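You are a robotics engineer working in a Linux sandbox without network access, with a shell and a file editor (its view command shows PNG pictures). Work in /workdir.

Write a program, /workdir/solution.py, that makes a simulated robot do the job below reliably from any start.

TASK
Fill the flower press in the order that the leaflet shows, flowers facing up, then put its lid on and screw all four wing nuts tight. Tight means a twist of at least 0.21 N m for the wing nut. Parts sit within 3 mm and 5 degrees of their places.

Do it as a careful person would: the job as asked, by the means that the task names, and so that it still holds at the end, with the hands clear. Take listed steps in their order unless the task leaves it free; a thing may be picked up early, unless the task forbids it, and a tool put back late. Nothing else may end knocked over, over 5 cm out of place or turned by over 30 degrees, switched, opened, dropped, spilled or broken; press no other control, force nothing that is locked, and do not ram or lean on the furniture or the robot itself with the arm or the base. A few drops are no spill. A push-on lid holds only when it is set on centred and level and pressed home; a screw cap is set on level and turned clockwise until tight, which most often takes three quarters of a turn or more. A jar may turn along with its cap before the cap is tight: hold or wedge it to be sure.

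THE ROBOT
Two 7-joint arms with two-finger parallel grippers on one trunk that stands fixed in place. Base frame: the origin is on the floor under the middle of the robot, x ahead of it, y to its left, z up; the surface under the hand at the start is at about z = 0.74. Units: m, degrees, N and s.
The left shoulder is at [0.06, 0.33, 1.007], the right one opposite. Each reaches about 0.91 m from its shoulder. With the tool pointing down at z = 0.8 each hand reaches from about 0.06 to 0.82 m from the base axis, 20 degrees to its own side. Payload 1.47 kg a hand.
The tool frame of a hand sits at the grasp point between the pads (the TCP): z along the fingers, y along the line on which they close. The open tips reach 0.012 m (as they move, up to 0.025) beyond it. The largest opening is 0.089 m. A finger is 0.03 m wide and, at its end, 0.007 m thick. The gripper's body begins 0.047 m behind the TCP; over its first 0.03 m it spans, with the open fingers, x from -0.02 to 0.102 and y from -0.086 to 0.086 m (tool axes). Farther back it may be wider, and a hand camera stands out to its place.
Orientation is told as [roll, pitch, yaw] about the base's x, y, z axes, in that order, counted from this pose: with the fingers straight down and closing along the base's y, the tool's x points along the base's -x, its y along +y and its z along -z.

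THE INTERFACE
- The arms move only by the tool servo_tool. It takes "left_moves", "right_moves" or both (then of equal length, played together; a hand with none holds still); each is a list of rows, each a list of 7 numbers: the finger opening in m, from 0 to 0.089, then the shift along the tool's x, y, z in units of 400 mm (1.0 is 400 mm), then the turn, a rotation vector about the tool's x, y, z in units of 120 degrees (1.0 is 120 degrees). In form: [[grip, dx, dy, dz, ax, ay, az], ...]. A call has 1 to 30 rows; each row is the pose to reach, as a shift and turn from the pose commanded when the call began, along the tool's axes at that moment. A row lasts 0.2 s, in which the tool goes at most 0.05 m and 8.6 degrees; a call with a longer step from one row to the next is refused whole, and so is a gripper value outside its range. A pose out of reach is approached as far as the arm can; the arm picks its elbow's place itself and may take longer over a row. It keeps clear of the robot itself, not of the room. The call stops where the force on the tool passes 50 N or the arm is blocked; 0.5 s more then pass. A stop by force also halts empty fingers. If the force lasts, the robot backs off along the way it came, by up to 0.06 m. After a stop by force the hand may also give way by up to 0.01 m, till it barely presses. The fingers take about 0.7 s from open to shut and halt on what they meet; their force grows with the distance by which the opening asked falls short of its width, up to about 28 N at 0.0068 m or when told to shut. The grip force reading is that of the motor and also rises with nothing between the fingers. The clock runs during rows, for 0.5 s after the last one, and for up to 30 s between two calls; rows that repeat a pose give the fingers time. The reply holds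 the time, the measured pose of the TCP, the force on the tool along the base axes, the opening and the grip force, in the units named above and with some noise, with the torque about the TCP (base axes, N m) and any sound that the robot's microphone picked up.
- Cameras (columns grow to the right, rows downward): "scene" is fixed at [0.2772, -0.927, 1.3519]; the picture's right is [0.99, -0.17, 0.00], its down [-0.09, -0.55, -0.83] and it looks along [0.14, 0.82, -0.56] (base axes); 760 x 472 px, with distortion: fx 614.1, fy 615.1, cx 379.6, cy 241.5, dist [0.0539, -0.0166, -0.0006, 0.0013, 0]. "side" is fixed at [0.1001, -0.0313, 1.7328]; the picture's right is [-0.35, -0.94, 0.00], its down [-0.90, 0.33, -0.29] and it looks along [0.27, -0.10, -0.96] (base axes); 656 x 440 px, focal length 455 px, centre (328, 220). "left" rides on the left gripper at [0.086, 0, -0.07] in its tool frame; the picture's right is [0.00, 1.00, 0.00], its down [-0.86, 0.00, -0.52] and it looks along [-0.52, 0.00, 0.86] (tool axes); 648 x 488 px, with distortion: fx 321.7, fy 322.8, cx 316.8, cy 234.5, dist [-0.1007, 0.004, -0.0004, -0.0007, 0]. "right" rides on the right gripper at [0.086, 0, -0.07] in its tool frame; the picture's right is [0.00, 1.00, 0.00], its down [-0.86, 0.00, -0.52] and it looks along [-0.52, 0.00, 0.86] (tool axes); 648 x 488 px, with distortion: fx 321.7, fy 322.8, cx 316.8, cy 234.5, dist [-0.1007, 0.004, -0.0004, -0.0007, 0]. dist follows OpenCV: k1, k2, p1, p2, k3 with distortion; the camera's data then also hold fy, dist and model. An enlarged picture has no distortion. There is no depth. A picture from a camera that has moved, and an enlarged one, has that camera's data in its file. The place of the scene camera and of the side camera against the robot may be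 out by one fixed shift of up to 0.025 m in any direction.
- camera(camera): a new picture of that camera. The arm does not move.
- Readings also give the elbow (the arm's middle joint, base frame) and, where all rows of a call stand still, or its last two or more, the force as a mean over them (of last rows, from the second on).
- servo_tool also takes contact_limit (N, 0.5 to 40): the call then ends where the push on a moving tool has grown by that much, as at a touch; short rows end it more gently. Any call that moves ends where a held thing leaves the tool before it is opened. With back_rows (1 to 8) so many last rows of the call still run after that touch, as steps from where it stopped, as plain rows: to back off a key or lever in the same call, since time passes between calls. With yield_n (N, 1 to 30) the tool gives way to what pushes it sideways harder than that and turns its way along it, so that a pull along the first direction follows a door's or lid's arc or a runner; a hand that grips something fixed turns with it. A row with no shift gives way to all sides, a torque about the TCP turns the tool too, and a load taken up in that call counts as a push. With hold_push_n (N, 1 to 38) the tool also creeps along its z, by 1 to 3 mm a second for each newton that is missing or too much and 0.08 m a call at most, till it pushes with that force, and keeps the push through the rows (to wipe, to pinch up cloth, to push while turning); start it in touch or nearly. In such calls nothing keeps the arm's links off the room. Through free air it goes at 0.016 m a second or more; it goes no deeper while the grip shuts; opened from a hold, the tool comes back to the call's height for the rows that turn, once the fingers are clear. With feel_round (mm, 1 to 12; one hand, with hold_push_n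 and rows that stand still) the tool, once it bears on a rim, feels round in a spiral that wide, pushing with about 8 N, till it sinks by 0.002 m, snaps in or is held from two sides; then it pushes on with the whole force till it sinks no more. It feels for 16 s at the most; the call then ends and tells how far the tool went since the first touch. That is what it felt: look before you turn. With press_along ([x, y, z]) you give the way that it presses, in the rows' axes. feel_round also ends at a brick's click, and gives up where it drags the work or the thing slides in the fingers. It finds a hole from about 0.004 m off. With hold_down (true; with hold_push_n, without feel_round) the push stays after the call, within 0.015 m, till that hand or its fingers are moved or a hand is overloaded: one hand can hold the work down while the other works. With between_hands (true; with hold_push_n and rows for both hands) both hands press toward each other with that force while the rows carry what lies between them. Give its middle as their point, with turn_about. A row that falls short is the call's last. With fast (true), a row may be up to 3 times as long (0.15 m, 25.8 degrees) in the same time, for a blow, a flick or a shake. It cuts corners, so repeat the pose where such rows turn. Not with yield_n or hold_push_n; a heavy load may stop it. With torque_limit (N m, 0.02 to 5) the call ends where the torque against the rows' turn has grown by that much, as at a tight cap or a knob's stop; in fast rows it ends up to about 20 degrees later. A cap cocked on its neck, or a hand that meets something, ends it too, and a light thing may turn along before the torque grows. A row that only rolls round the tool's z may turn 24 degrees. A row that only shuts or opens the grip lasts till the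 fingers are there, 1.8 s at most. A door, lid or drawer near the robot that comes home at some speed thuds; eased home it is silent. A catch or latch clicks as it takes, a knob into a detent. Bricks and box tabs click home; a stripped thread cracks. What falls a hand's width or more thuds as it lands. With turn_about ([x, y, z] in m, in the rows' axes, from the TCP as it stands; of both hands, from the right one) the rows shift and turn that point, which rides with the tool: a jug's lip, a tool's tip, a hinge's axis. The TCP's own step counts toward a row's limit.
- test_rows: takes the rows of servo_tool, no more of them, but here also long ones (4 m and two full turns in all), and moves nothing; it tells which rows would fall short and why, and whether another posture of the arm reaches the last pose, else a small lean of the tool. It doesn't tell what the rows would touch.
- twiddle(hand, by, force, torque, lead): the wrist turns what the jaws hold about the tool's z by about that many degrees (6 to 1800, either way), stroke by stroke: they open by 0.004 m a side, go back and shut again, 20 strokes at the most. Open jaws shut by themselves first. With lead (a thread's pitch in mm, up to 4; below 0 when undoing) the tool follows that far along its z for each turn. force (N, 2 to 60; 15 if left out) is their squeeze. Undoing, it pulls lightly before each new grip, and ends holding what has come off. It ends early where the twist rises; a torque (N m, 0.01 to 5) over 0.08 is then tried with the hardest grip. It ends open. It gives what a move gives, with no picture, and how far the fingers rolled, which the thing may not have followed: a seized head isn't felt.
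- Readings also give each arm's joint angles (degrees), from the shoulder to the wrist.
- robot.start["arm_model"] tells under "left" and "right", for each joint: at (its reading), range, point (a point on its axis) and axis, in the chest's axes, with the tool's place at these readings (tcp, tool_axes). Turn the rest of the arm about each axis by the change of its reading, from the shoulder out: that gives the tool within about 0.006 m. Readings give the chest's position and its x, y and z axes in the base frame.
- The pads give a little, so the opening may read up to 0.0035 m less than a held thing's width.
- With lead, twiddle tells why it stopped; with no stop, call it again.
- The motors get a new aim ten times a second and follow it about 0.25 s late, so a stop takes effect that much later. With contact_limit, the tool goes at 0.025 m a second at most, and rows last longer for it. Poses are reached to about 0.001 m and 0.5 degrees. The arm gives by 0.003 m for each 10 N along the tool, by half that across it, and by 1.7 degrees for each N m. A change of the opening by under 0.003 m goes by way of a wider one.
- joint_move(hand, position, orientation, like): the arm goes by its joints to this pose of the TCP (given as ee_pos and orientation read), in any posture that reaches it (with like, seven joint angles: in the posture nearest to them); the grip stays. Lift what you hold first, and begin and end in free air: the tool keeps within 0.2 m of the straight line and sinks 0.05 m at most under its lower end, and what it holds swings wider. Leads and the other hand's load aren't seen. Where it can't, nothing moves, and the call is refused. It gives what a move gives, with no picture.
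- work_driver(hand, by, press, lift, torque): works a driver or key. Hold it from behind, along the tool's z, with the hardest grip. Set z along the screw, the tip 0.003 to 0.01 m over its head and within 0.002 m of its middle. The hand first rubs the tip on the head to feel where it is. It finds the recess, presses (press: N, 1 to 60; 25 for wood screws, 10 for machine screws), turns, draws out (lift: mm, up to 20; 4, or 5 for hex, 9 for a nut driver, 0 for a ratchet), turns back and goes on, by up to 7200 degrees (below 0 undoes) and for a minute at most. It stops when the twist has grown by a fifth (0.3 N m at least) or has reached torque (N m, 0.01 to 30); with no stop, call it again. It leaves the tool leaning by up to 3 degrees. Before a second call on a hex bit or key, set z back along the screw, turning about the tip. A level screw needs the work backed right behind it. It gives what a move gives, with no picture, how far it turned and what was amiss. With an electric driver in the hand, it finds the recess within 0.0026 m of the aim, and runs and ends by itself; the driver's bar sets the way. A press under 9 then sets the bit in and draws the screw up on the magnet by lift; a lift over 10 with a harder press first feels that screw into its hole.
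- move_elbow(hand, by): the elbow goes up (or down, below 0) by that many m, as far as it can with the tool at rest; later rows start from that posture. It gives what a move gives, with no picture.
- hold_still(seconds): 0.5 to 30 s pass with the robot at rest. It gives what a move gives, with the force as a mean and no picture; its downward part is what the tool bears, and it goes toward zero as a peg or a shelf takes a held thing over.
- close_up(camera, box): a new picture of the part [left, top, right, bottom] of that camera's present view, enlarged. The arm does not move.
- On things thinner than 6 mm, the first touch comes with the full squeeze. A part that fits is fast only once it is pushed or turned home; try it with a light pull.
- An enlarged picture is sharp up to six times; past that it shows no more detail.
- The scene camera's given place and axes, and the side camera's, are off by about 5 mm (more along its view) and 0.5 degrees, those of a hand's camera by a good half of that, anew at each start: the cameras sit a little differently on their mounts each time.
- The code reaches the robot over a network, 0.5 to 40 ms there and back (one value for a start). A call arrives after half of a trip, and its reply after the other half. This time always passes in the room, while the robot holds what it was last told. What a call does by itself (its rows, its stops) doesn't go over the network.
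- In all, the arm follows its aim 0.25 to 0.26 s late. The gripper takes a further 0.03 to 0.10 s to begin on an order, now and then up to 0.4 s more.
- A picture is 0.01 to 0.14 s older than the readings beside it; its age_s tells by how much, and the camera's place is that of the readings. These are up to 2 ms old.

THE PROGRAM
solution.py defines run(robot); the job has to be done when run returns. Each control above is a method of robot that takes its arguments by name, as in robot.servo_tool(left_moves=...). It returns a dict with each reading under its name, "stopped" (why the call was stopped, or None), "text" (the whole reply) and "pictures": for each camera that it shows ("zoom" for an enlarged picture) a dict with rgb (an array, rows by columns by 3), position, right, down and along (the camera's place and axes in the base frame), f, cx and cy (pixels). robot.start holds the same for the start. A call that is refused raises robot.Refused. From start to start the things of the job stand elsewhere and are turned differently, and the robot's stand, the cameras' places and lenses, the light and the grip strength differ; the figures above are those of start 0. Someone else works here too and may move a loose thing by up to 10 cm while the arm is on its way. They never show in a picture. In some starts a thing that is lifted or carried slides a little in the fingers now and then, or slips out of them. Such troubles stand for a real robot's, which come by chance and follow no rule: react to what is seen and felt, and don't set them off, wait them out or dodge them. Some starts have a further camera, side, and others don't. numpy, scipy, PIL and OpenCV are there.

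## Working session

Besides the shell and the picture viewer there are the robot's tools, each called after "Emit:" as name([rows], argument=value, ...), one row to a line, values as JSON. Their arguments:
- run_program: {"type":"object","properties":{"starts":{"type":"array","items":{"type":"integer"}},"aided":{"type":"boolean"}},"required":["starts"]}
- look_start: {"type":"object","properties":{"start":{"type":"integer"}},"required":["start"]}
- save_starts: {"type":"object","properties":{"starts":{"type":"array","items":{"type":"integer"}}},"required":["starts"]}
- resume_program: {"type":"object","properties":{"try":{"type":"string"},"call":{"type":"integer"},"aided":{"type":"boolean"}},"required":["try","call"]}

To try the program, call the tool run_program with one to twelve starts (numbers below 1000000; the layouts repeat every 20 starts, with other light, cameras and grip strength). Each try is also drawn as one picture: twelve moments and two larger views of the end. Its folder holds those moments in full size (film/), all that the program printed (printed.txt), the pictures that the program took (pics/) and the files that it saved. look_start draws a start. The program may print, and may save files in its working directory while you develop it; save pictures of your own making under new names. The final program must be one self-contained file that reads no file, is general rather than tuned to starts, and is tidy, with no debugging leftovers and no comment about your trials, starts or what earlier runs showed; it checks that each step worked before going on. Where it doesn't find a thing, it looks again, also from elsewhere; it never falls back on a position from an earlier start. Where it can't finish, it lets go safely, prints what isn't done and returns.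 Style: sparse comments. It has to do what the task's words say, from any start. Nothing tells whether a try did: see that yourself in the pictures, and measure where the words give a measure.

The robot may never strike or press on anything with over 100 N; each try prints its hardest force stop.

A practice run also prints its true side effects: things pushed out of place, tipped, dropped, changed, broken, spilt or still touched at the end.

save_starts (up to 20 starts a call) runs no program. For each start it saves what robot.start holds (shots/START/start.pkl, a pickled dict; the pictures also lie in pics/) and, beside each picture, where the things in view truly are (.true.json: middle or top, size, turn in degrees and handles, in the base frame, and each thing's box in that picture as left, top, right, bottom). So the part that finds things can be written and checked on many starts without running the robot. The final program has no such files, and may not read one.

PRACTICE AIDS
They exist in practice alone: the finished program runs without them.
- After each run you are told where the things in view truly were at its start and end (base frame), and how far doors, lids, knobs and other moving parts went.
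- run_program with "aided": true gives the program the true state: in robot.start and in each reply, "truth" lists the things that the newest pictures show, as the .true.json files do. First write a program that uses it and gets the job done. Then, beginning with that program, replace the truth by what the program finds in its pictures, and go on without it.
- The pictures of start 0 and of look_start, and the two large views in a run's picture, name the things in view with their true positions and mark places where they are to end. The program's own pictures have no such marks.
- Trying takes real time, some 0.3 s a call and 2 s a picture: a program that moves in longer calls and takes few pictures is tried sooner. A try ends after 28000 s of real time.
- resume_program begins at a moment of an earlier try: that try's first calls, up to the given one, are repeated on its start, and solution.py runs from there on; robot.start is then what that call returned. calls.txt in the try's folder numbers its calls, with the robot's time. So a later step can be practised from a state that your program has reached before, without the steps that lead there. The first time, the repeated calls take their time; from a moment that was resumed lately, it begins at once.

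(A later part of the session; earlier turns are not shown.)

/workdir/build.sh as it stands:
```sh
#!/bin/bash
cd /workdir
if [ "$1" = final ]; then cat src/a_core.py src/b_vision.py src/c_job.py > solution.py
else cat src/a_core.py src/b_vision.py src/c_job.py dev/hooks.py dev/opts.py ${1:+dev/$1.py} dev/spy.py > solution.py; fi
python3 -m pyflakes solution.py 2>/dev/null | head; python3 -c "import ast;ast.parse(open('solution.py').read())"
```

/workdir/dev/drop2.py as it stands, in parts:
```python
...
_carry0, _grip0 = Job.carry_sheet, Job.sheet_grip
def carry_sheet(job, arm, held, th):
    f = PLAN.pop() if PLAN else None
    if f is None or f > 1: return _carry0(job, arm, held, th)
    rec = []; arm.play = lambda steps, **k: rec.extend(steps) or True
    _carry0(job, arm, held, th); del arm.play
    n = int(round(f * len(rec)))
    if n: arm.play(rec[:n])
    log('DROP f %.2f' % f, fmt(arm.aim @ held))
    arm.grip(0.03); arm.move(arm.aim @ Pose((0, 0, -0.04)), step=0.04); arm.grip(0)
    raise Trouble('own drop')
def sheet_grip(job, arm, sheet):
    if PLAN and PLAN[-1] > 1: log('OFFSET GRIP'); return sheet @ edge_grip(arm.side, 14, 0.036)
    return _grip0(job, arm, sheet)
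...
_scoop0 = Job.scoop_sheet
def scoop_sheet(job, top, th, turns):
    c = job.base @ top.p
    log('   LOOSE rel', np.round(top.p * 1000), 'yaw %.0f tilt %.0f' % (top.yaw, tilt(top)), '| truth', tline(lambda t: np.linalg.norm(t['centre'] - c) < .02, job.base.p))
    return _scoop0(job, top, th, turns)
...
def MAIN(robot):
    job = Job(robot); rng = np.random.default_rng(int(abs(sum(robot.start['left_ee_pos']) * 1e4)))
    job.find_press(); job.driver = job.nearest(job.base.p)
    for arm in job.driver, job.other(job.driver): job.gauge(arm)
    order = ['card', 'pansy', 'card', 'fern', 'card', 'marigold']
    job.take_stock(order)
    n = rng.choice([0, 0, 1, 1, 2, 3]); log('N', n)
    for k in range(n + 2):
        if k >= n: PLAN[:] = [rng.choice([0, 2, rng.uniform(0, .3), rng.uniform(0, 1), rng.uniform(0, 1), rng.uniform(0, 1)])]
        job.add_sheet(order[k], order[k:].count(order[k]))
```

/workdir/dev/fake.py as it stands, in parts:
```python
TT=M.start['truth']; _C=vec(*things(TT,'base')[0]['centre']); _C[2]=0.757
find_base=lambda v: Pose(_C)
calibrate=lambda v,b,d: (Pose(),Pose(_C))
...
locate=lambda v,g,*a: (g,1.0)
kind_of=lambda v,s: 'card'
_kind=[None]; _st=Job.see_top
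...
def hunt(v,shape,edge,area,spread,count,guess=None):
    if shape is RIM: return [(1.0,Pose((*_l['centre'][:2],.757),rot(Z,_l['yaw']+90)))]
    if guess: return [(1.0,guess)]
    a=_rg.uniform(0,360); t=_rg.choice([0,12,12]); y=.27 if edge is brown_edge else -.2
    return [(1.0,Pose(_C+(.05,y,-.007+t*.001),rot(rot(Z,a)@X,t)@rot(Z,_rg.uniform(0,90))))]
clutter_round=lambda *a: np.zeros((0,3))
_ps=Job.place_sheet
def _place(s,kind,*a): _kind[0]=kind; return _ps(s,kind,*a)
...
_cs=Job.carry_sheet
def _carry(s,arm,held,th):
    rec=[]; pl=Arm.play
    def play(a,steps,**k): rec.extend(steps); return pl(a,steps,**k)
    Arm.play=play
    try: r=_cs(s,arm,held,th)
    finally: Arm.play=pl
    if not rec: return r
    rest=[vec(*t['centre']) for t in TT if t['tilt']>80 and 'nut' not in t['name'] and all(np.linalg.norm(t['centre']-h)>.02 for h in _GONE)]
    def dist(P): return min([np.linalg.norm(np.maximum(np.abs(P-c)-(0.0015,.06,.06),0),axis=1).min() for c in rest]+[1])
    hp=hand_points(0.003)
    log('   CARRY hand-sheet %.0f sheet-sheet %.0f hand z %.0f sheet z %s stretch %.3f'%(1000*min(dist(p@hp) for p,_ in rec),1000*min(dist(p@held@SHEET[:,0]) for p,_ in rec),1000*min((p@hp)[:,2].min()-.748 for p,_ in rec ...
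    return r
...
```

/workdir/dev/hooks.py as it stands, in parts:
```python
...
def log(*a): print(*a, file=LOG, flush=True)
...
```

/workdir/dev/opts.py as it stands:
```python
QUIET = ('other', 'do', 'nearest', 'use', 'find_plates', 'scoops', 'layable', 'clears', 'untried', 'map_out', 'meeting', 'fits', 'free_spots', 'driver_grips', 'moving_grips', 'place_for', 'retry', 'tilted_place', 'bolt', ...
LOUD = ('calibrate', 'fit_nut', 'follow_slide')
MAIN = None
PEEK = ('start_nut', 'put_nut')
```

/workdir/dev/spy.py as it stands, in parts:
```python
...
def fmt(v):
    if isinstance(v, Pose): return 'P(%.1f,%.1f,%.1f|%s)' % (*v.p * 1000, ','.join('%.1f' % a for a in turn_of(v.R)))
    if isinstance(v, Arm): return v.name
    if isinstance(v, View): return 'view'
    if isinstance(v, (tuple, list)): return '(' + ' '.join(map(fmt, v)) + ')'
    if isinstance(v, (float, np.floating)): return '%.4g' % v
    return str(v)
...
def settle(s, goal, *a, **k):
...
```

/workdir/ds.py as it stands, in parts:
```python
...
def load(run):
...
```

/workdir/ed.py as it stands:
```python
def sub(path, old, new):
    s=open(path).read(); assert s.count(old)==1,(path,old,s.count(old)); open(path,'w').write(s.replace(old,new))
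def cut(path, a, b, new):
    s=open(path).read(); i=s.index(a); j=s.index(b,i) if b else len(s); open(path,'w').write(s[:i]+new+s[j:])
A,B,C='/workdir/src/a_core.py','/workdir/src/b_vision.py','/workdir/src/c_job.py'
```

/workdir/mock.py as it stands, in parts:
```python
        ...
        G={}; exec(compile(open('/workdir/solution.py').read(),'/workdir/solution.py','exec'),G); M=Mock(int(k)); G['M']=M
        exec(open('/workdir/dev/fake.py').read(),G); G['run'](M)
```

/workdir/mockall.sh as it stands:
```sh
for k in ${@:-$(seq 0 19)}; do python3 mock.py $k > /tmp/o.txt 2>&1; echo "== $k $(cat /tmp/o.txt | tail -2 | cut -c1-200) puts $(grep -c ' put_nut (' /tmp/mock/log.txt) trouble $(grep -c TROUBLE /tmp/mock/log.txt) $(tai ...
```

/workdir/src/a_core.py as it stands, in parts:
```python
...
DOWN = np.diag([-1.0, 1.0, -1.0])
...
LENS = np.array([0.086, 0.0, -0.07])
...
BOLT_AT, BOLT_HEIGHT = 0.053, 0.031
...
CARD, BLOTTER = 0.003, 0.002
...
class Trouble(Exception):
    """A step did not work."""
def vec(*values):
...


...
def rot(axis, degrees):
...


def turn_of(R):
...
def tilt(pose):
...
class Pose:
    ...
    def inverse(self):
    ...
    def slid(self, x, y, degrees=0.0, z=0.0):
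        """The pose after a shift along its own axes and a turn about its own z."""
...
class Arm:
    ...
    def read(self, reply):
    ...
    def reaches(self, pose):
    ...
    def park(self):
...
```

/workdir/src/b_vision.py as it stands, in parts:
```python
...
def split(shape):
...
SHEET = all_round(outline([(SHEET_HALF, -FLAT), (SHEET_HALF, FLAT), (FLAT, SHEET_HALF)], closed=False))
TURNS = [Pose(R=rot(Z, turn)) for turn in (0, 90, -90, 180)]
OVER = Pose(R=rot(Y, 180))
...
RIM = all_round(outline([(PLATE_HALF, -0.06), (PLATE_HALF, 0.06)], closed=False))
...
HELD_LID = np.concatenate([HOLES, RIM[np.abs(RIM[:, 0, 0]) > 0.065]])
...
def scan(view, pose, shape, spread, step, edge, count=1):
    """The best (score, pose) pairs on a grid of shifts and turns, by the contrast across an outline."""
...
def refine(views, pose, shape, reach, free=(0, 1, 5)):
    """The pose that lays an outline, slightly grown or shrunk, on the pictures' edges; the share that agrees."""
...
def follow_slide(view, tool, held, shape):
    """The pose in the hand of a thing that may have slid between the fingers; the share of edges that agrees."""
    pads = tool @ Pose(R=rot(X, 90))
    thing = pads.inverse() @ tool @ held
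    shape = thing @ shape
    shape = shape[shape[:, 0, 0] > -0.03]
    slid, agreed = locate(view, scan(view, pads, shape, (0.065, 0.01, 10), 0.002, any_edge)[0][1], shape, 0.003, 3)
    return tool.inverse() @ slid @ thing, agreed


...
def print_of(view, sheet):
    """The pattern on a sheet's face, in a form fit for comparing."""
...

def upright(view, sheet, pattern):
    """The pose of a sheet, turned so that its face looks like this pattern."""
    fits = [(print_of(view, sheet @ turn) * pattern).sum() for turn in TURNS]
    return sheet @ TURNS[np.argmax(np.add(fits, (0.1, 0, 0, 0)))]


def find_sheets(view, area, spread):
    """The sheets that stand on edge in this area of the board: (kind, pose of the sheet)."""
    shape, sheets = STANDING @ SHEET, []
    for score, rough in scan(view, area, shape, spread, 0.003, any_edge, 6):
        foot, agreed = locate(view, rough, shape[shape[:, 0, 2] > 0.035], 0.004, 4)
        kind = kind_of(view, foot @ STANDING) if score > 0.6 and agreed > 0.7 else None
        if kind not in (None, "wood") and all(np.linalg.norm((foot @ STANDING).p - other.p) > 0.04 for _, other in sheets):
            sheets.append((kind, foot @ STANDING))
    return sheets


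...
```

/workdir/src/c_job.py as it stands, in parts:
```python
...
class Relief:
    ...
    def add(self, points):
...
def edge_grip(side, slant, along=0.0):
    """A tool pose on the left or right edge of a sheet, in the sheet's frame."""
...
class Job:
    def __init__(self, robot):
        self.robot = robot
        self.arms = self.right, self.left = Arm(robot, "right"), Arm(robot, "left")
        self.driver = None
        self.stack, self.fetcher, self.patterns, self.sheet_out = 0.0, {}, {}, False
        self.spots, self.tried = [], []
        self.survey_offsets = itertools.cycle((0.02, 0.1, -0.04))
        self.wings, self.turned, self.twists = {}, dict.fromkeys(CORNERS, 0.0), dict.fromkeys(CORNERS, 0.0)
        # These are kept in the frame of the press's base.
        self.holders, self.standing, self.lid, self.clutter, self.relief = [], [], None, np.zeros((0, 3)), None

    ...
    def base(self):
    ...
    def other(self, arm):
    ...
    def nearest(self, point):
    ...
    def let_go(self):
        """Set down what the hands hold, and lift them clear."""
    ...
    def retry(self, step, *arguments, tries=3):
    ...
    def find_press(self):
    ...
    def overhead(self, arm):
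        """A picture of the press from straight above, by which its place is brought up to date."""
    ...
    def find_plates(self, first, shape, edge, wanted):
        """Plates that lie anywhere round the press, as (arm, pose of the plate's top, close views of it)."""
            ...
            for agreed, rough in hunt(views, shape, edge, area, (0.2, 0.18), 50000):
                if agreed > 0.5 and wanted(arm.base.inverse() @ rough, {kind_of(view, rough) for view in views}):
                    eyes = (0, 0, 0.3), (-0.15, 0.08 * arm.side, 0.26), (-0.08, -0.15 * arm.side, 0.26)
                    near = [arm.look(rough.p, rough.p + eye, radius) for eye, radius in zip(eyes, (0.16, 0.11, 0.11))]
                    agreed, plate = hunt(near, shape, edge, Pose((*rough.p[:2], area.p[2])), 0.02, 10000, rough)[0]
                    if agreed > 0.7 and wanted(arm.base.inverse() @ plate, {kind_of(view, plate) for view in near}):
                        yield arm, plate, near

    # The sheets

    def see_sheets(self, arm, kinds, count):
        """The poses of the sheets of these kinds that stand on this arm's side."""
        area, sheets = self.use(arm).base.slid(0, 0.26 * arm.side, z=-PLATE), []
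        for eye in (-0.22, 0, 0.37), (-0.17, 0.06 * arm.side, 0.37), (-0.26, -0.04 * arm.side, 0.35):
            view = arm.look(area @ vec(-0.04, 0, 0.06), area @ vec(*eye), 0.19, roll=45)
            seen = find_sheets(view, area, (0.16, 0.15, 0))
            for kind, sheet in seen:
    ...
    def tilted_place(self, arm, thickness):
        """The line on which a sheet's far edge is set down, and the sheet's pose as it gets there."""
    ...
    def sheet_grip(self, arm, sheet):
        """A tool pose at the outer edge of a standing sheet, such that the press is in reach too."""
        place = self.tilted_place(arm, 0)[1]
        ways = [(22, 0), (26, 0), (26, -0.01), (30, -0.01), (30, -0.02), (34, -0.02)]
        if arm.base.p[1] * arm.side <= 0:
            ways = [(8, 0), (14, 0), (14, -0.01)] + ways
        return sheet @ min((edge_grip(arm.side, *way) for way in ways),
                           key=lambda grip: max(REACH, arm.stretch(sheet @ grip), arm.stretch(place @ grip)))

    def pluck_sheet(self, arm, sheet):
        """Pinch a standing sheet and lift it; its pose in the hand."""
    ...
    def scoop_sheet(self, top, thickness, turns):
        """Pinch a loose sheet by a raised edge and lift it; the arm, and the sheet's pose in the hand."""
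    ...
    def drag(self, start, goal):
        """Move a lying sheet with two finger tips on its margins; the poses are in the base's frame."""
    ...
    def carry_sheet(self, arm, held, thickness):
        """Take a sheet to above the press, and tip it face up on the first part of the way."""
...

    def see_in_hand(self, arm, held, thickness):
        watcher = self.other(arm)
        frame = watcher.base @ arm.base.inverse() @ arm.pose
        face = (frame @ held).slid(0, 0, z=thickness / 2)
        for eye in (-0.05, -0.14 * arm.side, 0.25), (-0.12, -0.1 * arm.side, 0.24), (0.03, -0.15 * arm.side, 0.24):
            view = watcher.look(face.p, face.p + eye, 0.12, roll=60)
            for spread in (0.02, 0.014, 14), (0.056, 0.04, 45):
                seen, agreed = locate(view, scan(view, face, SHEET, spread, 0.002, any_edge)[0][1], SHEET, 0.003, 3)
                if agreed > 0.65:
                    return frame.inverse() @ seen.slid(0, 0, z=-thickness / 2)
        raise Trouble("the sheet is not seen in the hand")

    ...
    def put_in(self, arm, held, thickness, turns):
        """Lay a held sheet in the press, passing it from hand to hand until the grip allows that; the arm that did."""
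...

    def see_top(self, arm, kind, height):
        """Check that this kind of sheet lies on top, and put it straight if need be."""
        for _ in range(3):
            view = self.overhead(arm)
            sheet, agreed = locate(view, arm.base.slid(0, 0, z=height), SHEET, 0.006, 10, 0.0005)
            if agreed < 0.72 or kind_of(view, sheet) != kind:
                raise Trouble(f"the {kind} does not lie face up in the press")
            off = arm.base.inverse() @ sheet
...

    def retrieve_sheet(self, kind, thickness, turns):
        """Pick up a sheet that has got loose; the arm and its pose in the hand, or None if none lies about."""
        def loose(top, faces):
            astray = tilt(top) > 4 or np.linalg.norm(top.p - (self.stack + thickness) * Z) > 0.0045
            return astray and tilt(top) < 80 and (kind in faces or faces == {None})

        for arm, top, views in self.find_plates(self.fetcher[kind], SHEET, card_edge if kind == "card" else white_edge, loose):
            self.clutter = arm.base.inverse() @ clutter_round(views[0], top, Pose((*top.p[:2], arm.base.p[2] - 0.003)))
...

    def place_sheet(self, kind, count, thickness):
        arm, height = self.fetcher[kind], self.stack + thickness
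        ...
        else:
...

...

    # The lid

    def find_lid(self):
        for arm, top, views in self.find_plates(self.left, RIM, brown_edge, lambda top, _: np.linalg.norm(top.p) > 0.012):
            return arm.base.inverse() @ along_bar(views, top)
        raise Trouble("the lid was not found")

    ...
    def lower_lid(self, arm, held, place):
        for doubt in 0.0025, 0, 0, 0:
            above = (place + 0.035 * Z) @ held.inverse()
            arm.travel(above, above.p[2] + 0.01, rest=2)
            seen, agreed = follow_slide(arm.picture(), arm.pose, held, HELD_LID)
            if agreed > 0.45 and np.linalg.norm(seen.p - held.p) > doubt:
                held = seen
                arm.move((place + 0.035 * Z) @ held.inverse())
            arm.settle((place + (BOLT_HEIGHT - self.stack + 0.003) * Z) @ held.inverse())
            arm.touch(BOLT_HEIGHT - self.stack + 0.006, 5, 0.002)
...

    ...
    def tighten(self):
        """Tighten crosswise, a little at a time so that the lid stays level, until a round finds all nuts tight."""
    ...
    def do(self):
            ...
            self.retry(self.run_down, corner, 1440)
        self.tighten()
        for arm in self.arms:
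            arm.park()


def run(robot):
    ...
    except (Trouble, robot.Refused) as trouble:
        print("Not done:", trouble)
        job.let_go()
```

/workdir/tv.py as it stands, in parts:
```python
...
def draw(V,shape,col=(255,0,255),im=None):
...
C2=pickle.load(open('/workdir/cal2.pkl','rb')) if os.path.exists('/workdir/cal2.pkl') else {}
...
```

```bash
cd /workdir && python3 - <<'E'
from ed import *
import re
s=open(C).read()
i,j=s.index('    # The sheets'),s.index('    # The lid')
t=s[i:j]
t=t.replace('self.tilted_place(arm, 0)','self.tilted_place(arm)')
t=t.replace('def place_sheet(self, kind, count, thickness)','def place_sheet(self, count)')
t=re.sub(r'(def \w+\([^)]*?), thickness',r'\1',t)
for f in 'tilted_place scoops draw_to_edge hover carry_sheet see_in_hand layable meeting hand_over put_in lay_sheet lower_edge scoop_sheet'.split():
    t=re.sub(r'(self\.%s\((?:[^()]|\((?:[^()]|\([^()]*\))*\))*?), thickness'%f,r'\1',t)
t=re.sub(r'(?<![\w.])thickness','self.thickness',t)
open(C,'w').write(s[:i]+t+s[j:])
cut(C,'    def see_top','    # The lid','''    def see_top(self, arm):
        """Check that the sheet lies on top of the stack, and put it straight if need be."""
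        place = Pose((self.stack + self.thickness) * Z)
        for _ in range(3):
            view = self.overhead(arm)
            sheet, agreed = locate(view, arm.base @ place, SHEET, 0.006, 10, 0.0005)
            if agreed < 0.72 or kind_of(view, sheet) != self.kind:
                raise Trouble(f"the {self.kind} does not lie face up in the press")
            off = arm.base.inverse() @ sheet
            if np.hypot(*off.p[:2]) < 0.003 and abs(off.yaw) < 4:
                return
            self.drag(off, place)
        raise Trouble(f"the {self.kind} lies off its place")

    def retrieve_sheet(self, turns):
        """Pick up a sheet that has got loose; the arm and its pose in the hand, or None if none lies about."""
        def loose(top, faces):
            astray = tilt(top) > 4 or np.linalg.norm(top.p - (self.stack + self.thickness) * Z) > 0.0045
            return astray and tilt(top) < 80 and (self.kind in faces or faces == {None})

        edge = card_edge if self.kind == "card" else white_edge
        for arm, top, views in self.find_plates(self.fetcher[self.kind], SHEET, edge, loose):
            ground = Pose((*top.p[:2], arm.base.p[2] - 0.003))
            self.clutter = arm.base.inverse() @ clutter_round(views[0], top, ground)
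            face = Pose() if any(kind_of(view, top) for view in views) else OVER
            top = arm.base.inverse() @ self.upright(views[0], top)
            arm, held = self.scoop_sheet(top, [face @ turn for turn in turns])
            return arm, held @ face
        return None

    def place_sheet(self, count):
        arm = self.fetcher[self.kind]
        turns = TURNS + [OVER @ turn for turn in TURNS] if self.kind == "card" else TURNS[:1]
        standing = self.see_sheets(arm, [self.kind], count)
        if len(standing) >= (count if self.sheet_out else 1):
            taken = arm, self.pluck_sheet(arm, max(standing, key=lambda sheet: sheet.p[0]))
            self.carry_sheet(*taken)
        else:
            taken = self.retrieve_sheet(turns)
        self.see_top(self.other(self.put_in(*taken, turns)) if taken else arm)

    def add_sheet(self, kind, count):
        """Lay a sheet of this kind, of which so many are left."""
        self.kind, self.thickness = kind, CARD if kind == "card" else BLOTTER
        self.sheet_out, self.tried = False, []
        self.retry(self.place_sheet, count, tries=10)
        self.stack += self.thickness

''')
sub(C,'''    def see_in_hand(''','''    def upright(self, view, sheet):
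        """The pose of a sheet, turned so that its flower points as it did in the holder."""
        fits = [(print_of(view, sheet @ turn) * self.patterns[self.kind]).sum() for turn in TURNS]
        return sheet if self.kind == "card" else sheet @ TURNS[np.argmax(np.add(fits, (0.1, 0, 0, 0)))]

    def see_in_hand(''')
sub(C,'frame.inverse() @ seen.slid(0, 0, z=','frame.inverse() @ self.upright(view, seen).slid(0, 0, z=')
cut(B,'def upright','def find_sheets','')
sub(C,'''        self.stack, self.fetcher, self.patterns, self.sheet_out = 0.0, {}, {}, False
''','''        self.stack, self.fetcher, self.patterns = 0.0, {}, {}
        self.kind, self.thickness, self.sheet_out = None, 0.0, False
''')
sub(C,'''        for arm, top, views in self.find_plates(self.left, RIM, brown_edge, lambda top, _: np.linalg.norm(top.p) > 0.012):
''','''        def loose(top, faces):
            return np.linalg.norm(top.p) > 0.012 and "wood" in faces

        for arm, top, views in self.find_plates(self.left, RIM, brown_edge, loose):
''')
sub(C,'''        print("Not done:", trouble)
        job.let_go()''','''        print("Not done:", trouble)
        job.let_go()
    with contextlib.suppress(Trouble, robot.Refused):
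        for arm in job.arms:
            arm.park()''')
sub(C,'''        self.tighten()
        for arm in self.arms:
            arm.park()
''','''        self.tighten()
''')
F='/workdir/dev/fake.py'
sub(F,'find_base=lambda v: Pose(_C)','find_base=lambda v,*a: (1,Pose(_C))\nprint_of=lambda v,s: np.zeros(3)')
cut(F,"kind_of=lambda v,s: 'card'","refine=","_kind=[None]; kind_of=lambda v,s:_kind[0] or 'wood'\n")
cut(F,"_ps=Job.place_sheet","along_bar","_ps=Job.add_sheet\ndef _place(s,kind,*a): _kind[0]=kind; _ps(s,kind,*a); _kind[0]=None\nJob.add_sheet=_place\n")
sub(F,'edge is brown_edge','edge is card_edge')
sub(F,'def _carry(s,arm,held,th):','def _carry(s,arm,held):'); sub(F,'_cs(s,arm,held,th)','_cs(s,arm,held)')
D='/workdir/dev/drop2.py'
s=open(D).read().replace('held, th)','held)').replace('top, th, turns','top, turns').replace('job.find_press(); job.driver = job.nearest(job.base.p)','job.find_press()').replace("edge_grip(arm.side, 14, 0.036)","edge_grip(arm.side, 14, 0.036) if arm.reaches(sheet @ edge_grip(arm.side, 14, 0.036) + 0.06 * Z) else _grip0(job, arm, sheet)")
open(D,'w').write(s)
sub('/workdir/dev/hooks.py',"'visit', 'leave')","'visit', 'leave', 'upright', 'base')")
sub('/workdir/dev/spy.py',"    if isinstance(v, (tuple, list)):","    if isinstance(v, list) and len(v) > 3 and isinstance(v[0], Pose): return 'T%d' % len(v)\n    if isinstance(v, (tuple, list)):")
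E
sed -n '/# The sheets/,/def see_top/p' src/c_job.py | grep -n "thickness"; ./build.sh; bash mockall.sh 0 3 7 14; grep CARRY /tmp/mock/log*[0347].txt | cut -c1-200 | head -24
```

```text
28:        return hinge, hinge @ Pose(R=rot(X, 25 * arm.side)) @ Pose((0, arm.side * SHEET_HALF, self.thickness / 2))
59:            edge = (arm.base @ top @ local).slid(0, 0, z=-self.thickness)
115:        goals = [Pose((*spot, self.thickness - PLATE), rot(Z, top.yaw - wrap(top.yaw, 90))) for spot in spots]
141:        face = (frame @ held).slid(0, 0, z=self.thickness / 2)
147:                    return frame.inverse() @ self.upright(view, seen).slid(0, 0, z=-self.thickness / 2)
157:                    and arm.stretch(tool) < REACH + 0.01 and self.clears(arm, tool, self.thickness)):
238:            opening = self.thickness + (0.018 - self.thickness) * min(1, 2 * k)
== 0  puts 0 trouble 0 END t856 real 5 calls 461
== 3  puts 2 trouble 0 END t885 real 4 calls 491
== 7  puts 2 trouble 0 END t897 real 5 calls 487
== 14  puts 2 trouble 0 END t879 real 4 calls 484
/tmp/mock/log0.txt:   CARRY hand-sheet 20 sheet-sheet 23 hand z 76 sheet z [62, 59, 61, 67, 67, 67] stretch 0.511
/tmp/mock/log0.txt:   CARRY hand-sheet 20 sheet-sheet 69 hand z 87 sheet z [63, 63, 66, 70, 68] stretch 0.615
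/tmp/mock/log0.txt:   CARRY hand-sheet 39 sheet-sheet 36 hand z 76 sheet z [62, 59, 62, 69, 69, 69] stretch 0.511
/tmp/mock/log0.txt:   CARRY hand-sheet 80 sheet-sheet 36 hand z 90 sheet z [64, 64, 67, 72, 70, 70] stretch 0.605
/tmp/mock/log0.txt:   CARRY hand-sheet 201 sheet-sheet 108 hand z 76 sheet z [62, 60, 64, 71, 72, 72] stretch 0.511
/tmp/mock/log0.txt:   CARRY hand-sheet 1000 sheet-sheet 1000 hand z 92 sheet z [64, 65, 69, 75, 73, 73] stretch 0.539
/tmp/mock/log10.txt:   CARRY hand-sheet 20 sheet-sheet 23 hand z 53 sheet z [39, 42, 52, 63, 67, 67] stretch 0.649
/tmp/mock/log10.txt:   CARRY hand-sheet 8 sheet-sheet 74 hand z 76 sheet z [42, 49, 58, 68] stretch 0.691
/tmp/mock/log10.txt:   CARRY hand-sheet 33 sheet-sheet 36 hand z 54 sheet z [39, 43, 53, 65, 69, 69] stretch 0.649
/tmp/mock/log10.txt:   CARRY hand-sheet 60 sheet-sheet 53 hand z 69 sheet z [43, 53, 63, 71] stretch 0.697
/tmp/mock/log10.txt:   CARRY hand-sheet 201 sheet-sheet 107 hand z 54 sheet z [39, 44, 55, 68, 72, 72] stretch 0.649
/tmp/mock/log10.txt:   CARRY hand-sheet 1000 sheet-sheet 1000 hand z 80 sheet z [41, 48, 59, 70, 73] stretch 0.685
/tmp/mock/log13.txt:   CARRY hand-sheet 20 sheet-sheet 23 hand z 53 sheet z [39, 42, 52, 63, 67, 67] stretch 0.605
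/tmp/mock/log13.txt:   CARRY hand-sheet 19 sheet-sheet 69 hand z 78 sheet z [40, 46, 56, 66, 68] stretch 0.680
/tmp/mock/log13.txt:   CARRY hand-sheet 33 sheet-sheet 36 hand z 54 sheet z [39, 43, 53, 65, 69, 69] stretch 0.572
/tmp/mock/log13.txt:   CARRY hand-sheet 80 sheet-sheet 35 hand z 79 sheet z [41, 47, 57, 68, 70, 70] stretch 0.648
/tmp/mock/log13.txt:   CARRY hand-sheet 201 sheet-sheet 108 hand z 54 sheet z [39, 44, 55, 68, 72, 72] stretch 0.572
/tmp/mock/log13.txt:   CARRY hand-sheet 1000 sheet-sheet 1000 hand z 80 sheet z [41, 48, 59, 70, 73, 73] stretch 0.623
/tmp/mock/log14.txt:   CARRY hand-sheet 20 sheet-sheet 23 hand z 76 sheet z [62, 59, 61, 67, 67, 67] stretch 0.649
/tmp/mock/log14.txt:   CARRY hand-sheet 17 sheet-sheet 74 hand z 87 sheet z [63, 63, 66, 70] stretch 0.677
/tmp/mock/log14.txt:   CARRY hand-sheet 39 sheet-sheet 36 hand z 76 sheet z [62, 59, 62, 69, 69, 69] stretch 0.633
/tmp/mock/log14.txt:   CARRY hand-sheet 67 sheet-sheet 35 hand z 90 sheet z [64, 63, 64, 65, 67, 70, 73, 71, 70] stretch 0.678
/tmp/mock/log14.txt:   CARRY hand-sheet 201 sheet-sheet 107 hand z 76 sheet z [62, 60, 64, 71, 72, 72] stretch 0.633
/tmp/mock/log14.txt:   CARRY hand-sheet 1000 sheet-sheet 1000 hand z 92 sheet z [64, 65, 69, 75, 73] stretch 0.677Traceback (most recent call last):
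  File "<stdin>", line 100, in <module>
  File "/workdir/ed.py", line 2, in sub
    s=open(path).read(); assert s.count(old)==1,(path,old,s.count(old)); open(path,'w').write(s.replace(old,new))
                                ^^^^^^^^^^^^^^^
AssertionError: ('/workdir/dev/hooks.py', "'visit', 'leave')", 0)
```

```bash
cd /workdir && python3 - <<'E'
from ed import *
sub('/workdir/dev/opts.py',"'visit', 'leave')","'visit', 'leave', 'upright', 'base')")
sub('/workdir/dev/spy.py',"    if isinstance(v, (tuple, list)):","    if isinstance(v, list) and len(v) > 3 and isinstance(v[0], Pose): return 'T%d' % len(v)\n    if isinstance(v, (tuple, list)):")
E
cat > tt9.py <<'E'
from tv import *
import re
ims=[]
for r in sorted(glob.glob('/workdir/runs/025_start*')):
    if (r,'right') not in C2: continue
    L=[l for l in open(r+'/log.txt') if 'follow_slide' in l or 'take_lid' in l and '->' in l]
    if not L: continue
    g=re.search(r'-> .*?P\(([^|]*)\|([^)]*)\)',L[0]); held=Pose(vec(*eval(g[1]))/1000,Rotation.from_rotvec(eval(g[2]),degrees=True).as_matrix())
    for m in [m for m in load(r) if m['tag']=='lower_lid'][:1]:
        V=view(r,m); c=m['cam']; R=Rotation.from_euler('xyz',m['reply'][c+'_orientation'],degrees=True).as_matrix()@DOWN
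        tool=Pose(V.given.p-R@LENS,R); t=time.time()
        s,a=follow_slide(V,tool,held,HELD_LID)
        T=[t for t in m['reply']['truth'] if 'lid' in t['name']][0]
        print(r[-2:],round(a,2),(s.p-held.p)*1000,turn_of(held.R.T@s.R),'err',((tool@s)@vec(0,0,.0035)-T['centre'])*1000,T['tilt'],round(time.time()-t,1))
        if r[-2:] in('68','76'): ims.append(draw(V,tool@s@HELD_LID))
sheet(ims,'v/a.png',2,.8)
E
python3 tt9.py
```

```text
64 0.95 [-0.09  0.    0.19] [-0.17  0.    0.  ] err [ 0.35 -0.37  0.41] 0 0.5
67 0.73 [ 0.04  0.   -1.32] [ 0.45 -0.   -0.  ] err [0.54 0.17 1.37] 0 0.6
68 0.66 [-56.9    0.     0.39] [-1.6  0.  -0. ] err [-1.04 -1.03 -0.34] 0 0.5
69 0.86 [ 0.69  0.   -0.  ] [ 0.43 -0.   -0.  ] err [-0.29 -0.72 -0.63] 0 0.5
72 1.0 [ 0.01 -0.    0.18] [-0.4  0.  -0. ] err [ 0.44 -0.94  0.17] 0 0.5
73 0.8 [ 1.56  0.   -0.58] [ 0.22 -0.    0.  ] err [-0.46 -2.5   1.03] 0 0.5
74 0.9 [ 0.69 -0.   -1.16] [ 0.06 -0.   -0.  ] err [-1.05 -0.7   1.06] 0 0.5
76 1.0 [ 0.03 -0.   -0.27] [-0.4  0.  -0. ] err [ 0.78  0.16 -0.13] 0 0.5
79 0.95 [-0.95 -0.   -0.12] [-0.6  0.   0. ] err [0.26 0.44 0.17] 0 0.7
83 0.83 [ 1.59  0.   -0.62] [-0.31  0.   -0.  ] err [ 0.37 -2.17  1.52] 0 0.7
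```

View /workdir/v/a.png

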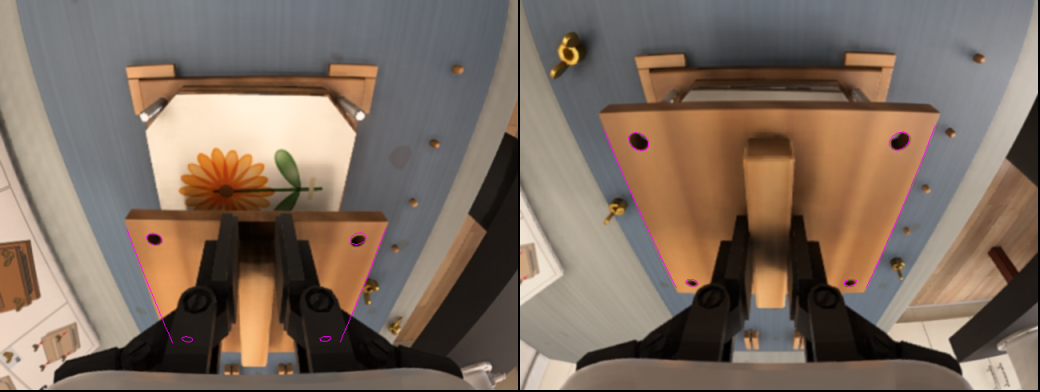

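```bash
cd /workdir && python3 - <<'E'
from ed import *
sub(B,'''    shape = shape[shape[:, 0, 0] > -0.03]
''','')
E
python3 tt9.py; sed -n '/def follow_slide/,/^def find_base/p' src/b_vision.py
```

```text
64 0.86 [-0.18  0.    0.11] [ 0.18 -0.   -0.  ] err [ 0.35 -0.3   0.48] 0 0.7
67 0.68 [ 0.09  0.   -1.04] [ 0.06 -0.   -0.  ] err [0.54 0.14 1.09] 0 0.6
68 0.43 [-58.19  -0.    -3.61] [ 3.29 -0.    0.  ] err [-1.03 -0.05  3.66] 0 0.7
69 0.86 [ 0.8  -0.    0.03] [ 0.04 -0.   -0.  ] err [-0.29 -0.8  -0.67] 0 0.6
72 0.9 [-0.11 -0.    0.05] [-0.1  0.  -0. ] err [ 0.44 -0.83  0.29] 0 0.6
73 0.75 [ 1.5  -0.   -0.74] [ 0.53 -0.    0.  ] err [-0.46 -2.47  1.19] 0 0.6
74 0.88 [ 0.66 -0.   -1.12] [ 0.02 -0.   -0.  ] err [-1.05 -0.67  1.02] 0 0.6
76 0.99 [-0.11 -0.   -0.41] [-0.04  0.   -0.  ] err [0.78 0.27 0.03] 0 0.6
79 0.88 [-1.05  0.   -0.34] [-0.22  0.    0.  ] err [0.26 0.52 0.39] 0 0.6
83 0.76 [ 1.53  0.   -1.18] [ 0.41 -0.    0.  ] err [ 0.36 -2.16  2.08] 0 0.7
def follow_slide(view, tool, held, shape):
    """The pose in the hand of a thing that may have slid between the fingers; the share of edges that agrees."""
    pads = tool @ Pose(R=rot(X, 90))
    thing = pads.inverse() @ tool @ held
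    shape = thing @ shape
    slid, agreed = locate(view, scan(view, pads, shape, (0.065, 0.01, 10), 0.002, any_edge)[0][1], shape, 0.003, 3)
    return tool.inverse() @ slid @ thing, agreed


def find_base(view, area, spread):
```

```bash
cd /workdir && python3 - <<'E'
from ed import *
cut(B,'def follow_slide','def find_base','''def follow_slide(view, tool, held, shape):
    """The pose in the hand of a thing that may have slid between the fingers; the share of edges that agrees."""
    pads = tool @ Pose(R=rot(X, 90))
    thing = pads.inverse() @ tool @ held
    shape = thing @ shape
    shifted = refine([view], scan(view, pads, shape, (0.065, 0, 0), 0.001, any_edge)[0][1], shape, 0.002, [0])
    tipped = locate(view, scan(view, pads, shape, (0.065, 0.02, 20), 0.002, any_edge)[0][1], shape, 0.003, 3)
    slid, agreed = tipped if tipped[1] > shifted[1] + 0.1 else shifted
    return tool.inverse() @ slid @ thing, agreed


''')
sub(C,'agreed > 0.45 and np.linalg','agreed > 0.35 and np.linalg')
E
python3 tt9.py
```

```text
64 0.9 [-0.16  0.    0.  ] [-0.  0.  0.] err [ 0.35 -0.3   0.6 ] 0 1.5
67 0.68 [ 0.09  0.   -1.04] [ 0.06 -0.   -0.  ] err [0.54 0.14 1.09] 0 1.5
68 0.49 [-59.37   0.    -0.  ] [-0.  0. -0.] err [-1.05  1.33  0.06] 0 1.5
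69 0.86 [0.82 0.   0.  ] [-0.  0. -0.] err [-0.29 -0.82 -0.63] 0 1.5
72 0.9 [-0.11 -0.    0.  ] [ 0.  0. -0.] err [ 0.44 -0.85  0.35] 0 1.8
73 0.75 [ 1.5  -0.   -0.74] [ 0.53 -0.    0.  ] err [-0.46 -2.47  1.19] 0 1.5
74 0.88 [ 0.66 -0.   -1.12] [ 0.02 -0.   -0.  ] err [-1.05 -0.67  1.02] 0 1.5
76 0.89 [-0.53 -0.    0.  ] [ 0.  0. -0.] err [ 0.79  0.74 -0.32] 0 1.4
79 0.86 [-1.28  0.    0.  ] [-0.  0. -0.] err [0.26 0.74 0.05] 0 1.4
83 0.76 [ 1.53  0.   -1.18] [ 0.41 -0.    0.  ] err [ 0.36 -2.16  2.08] 0 1.5
```

```bash
cd /workdir && python3 - <<'E'
from ed import *
sub(C,'''        for doubt in 0.0025, 0, 0, 0:
            above = (place + 0.035 * Z) @ held.inverse()
''','''        for doubt, offset in (0.0025, 0), (0, 0), (0, 0.002), (0, -0.002):
            above = (place + 0.035 * Z) @ held.inverse()
''')
sub(C,'arm.settle((place + (BOLT_HEIGHT - self.stack + 0.003) * Z) @ held.inverse())','arm.settle(place.slid(0, offset, z=BOLT_HEIGHT - self.stack + 0.003) @ held.inverse())')
E
./build.sh && bash mockall.sh 2 5 6 9 10 15
```

```text
== 2  puts 0 trouble 0 END t849 real 4 calls 459
== 5  puts 0 trouble 0 END t883 real 4 calls 465
== 6  puts 0 trouble 0 END t857 real 4 calls 462
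== 9  puts 2 trouble 0 END t908 real 5 calls 488
== 10  puts 0 trouble 0 END t844 real 4 calls 457
== 15  puts 1 trouble 0 END t882 real 4 calls 480
```

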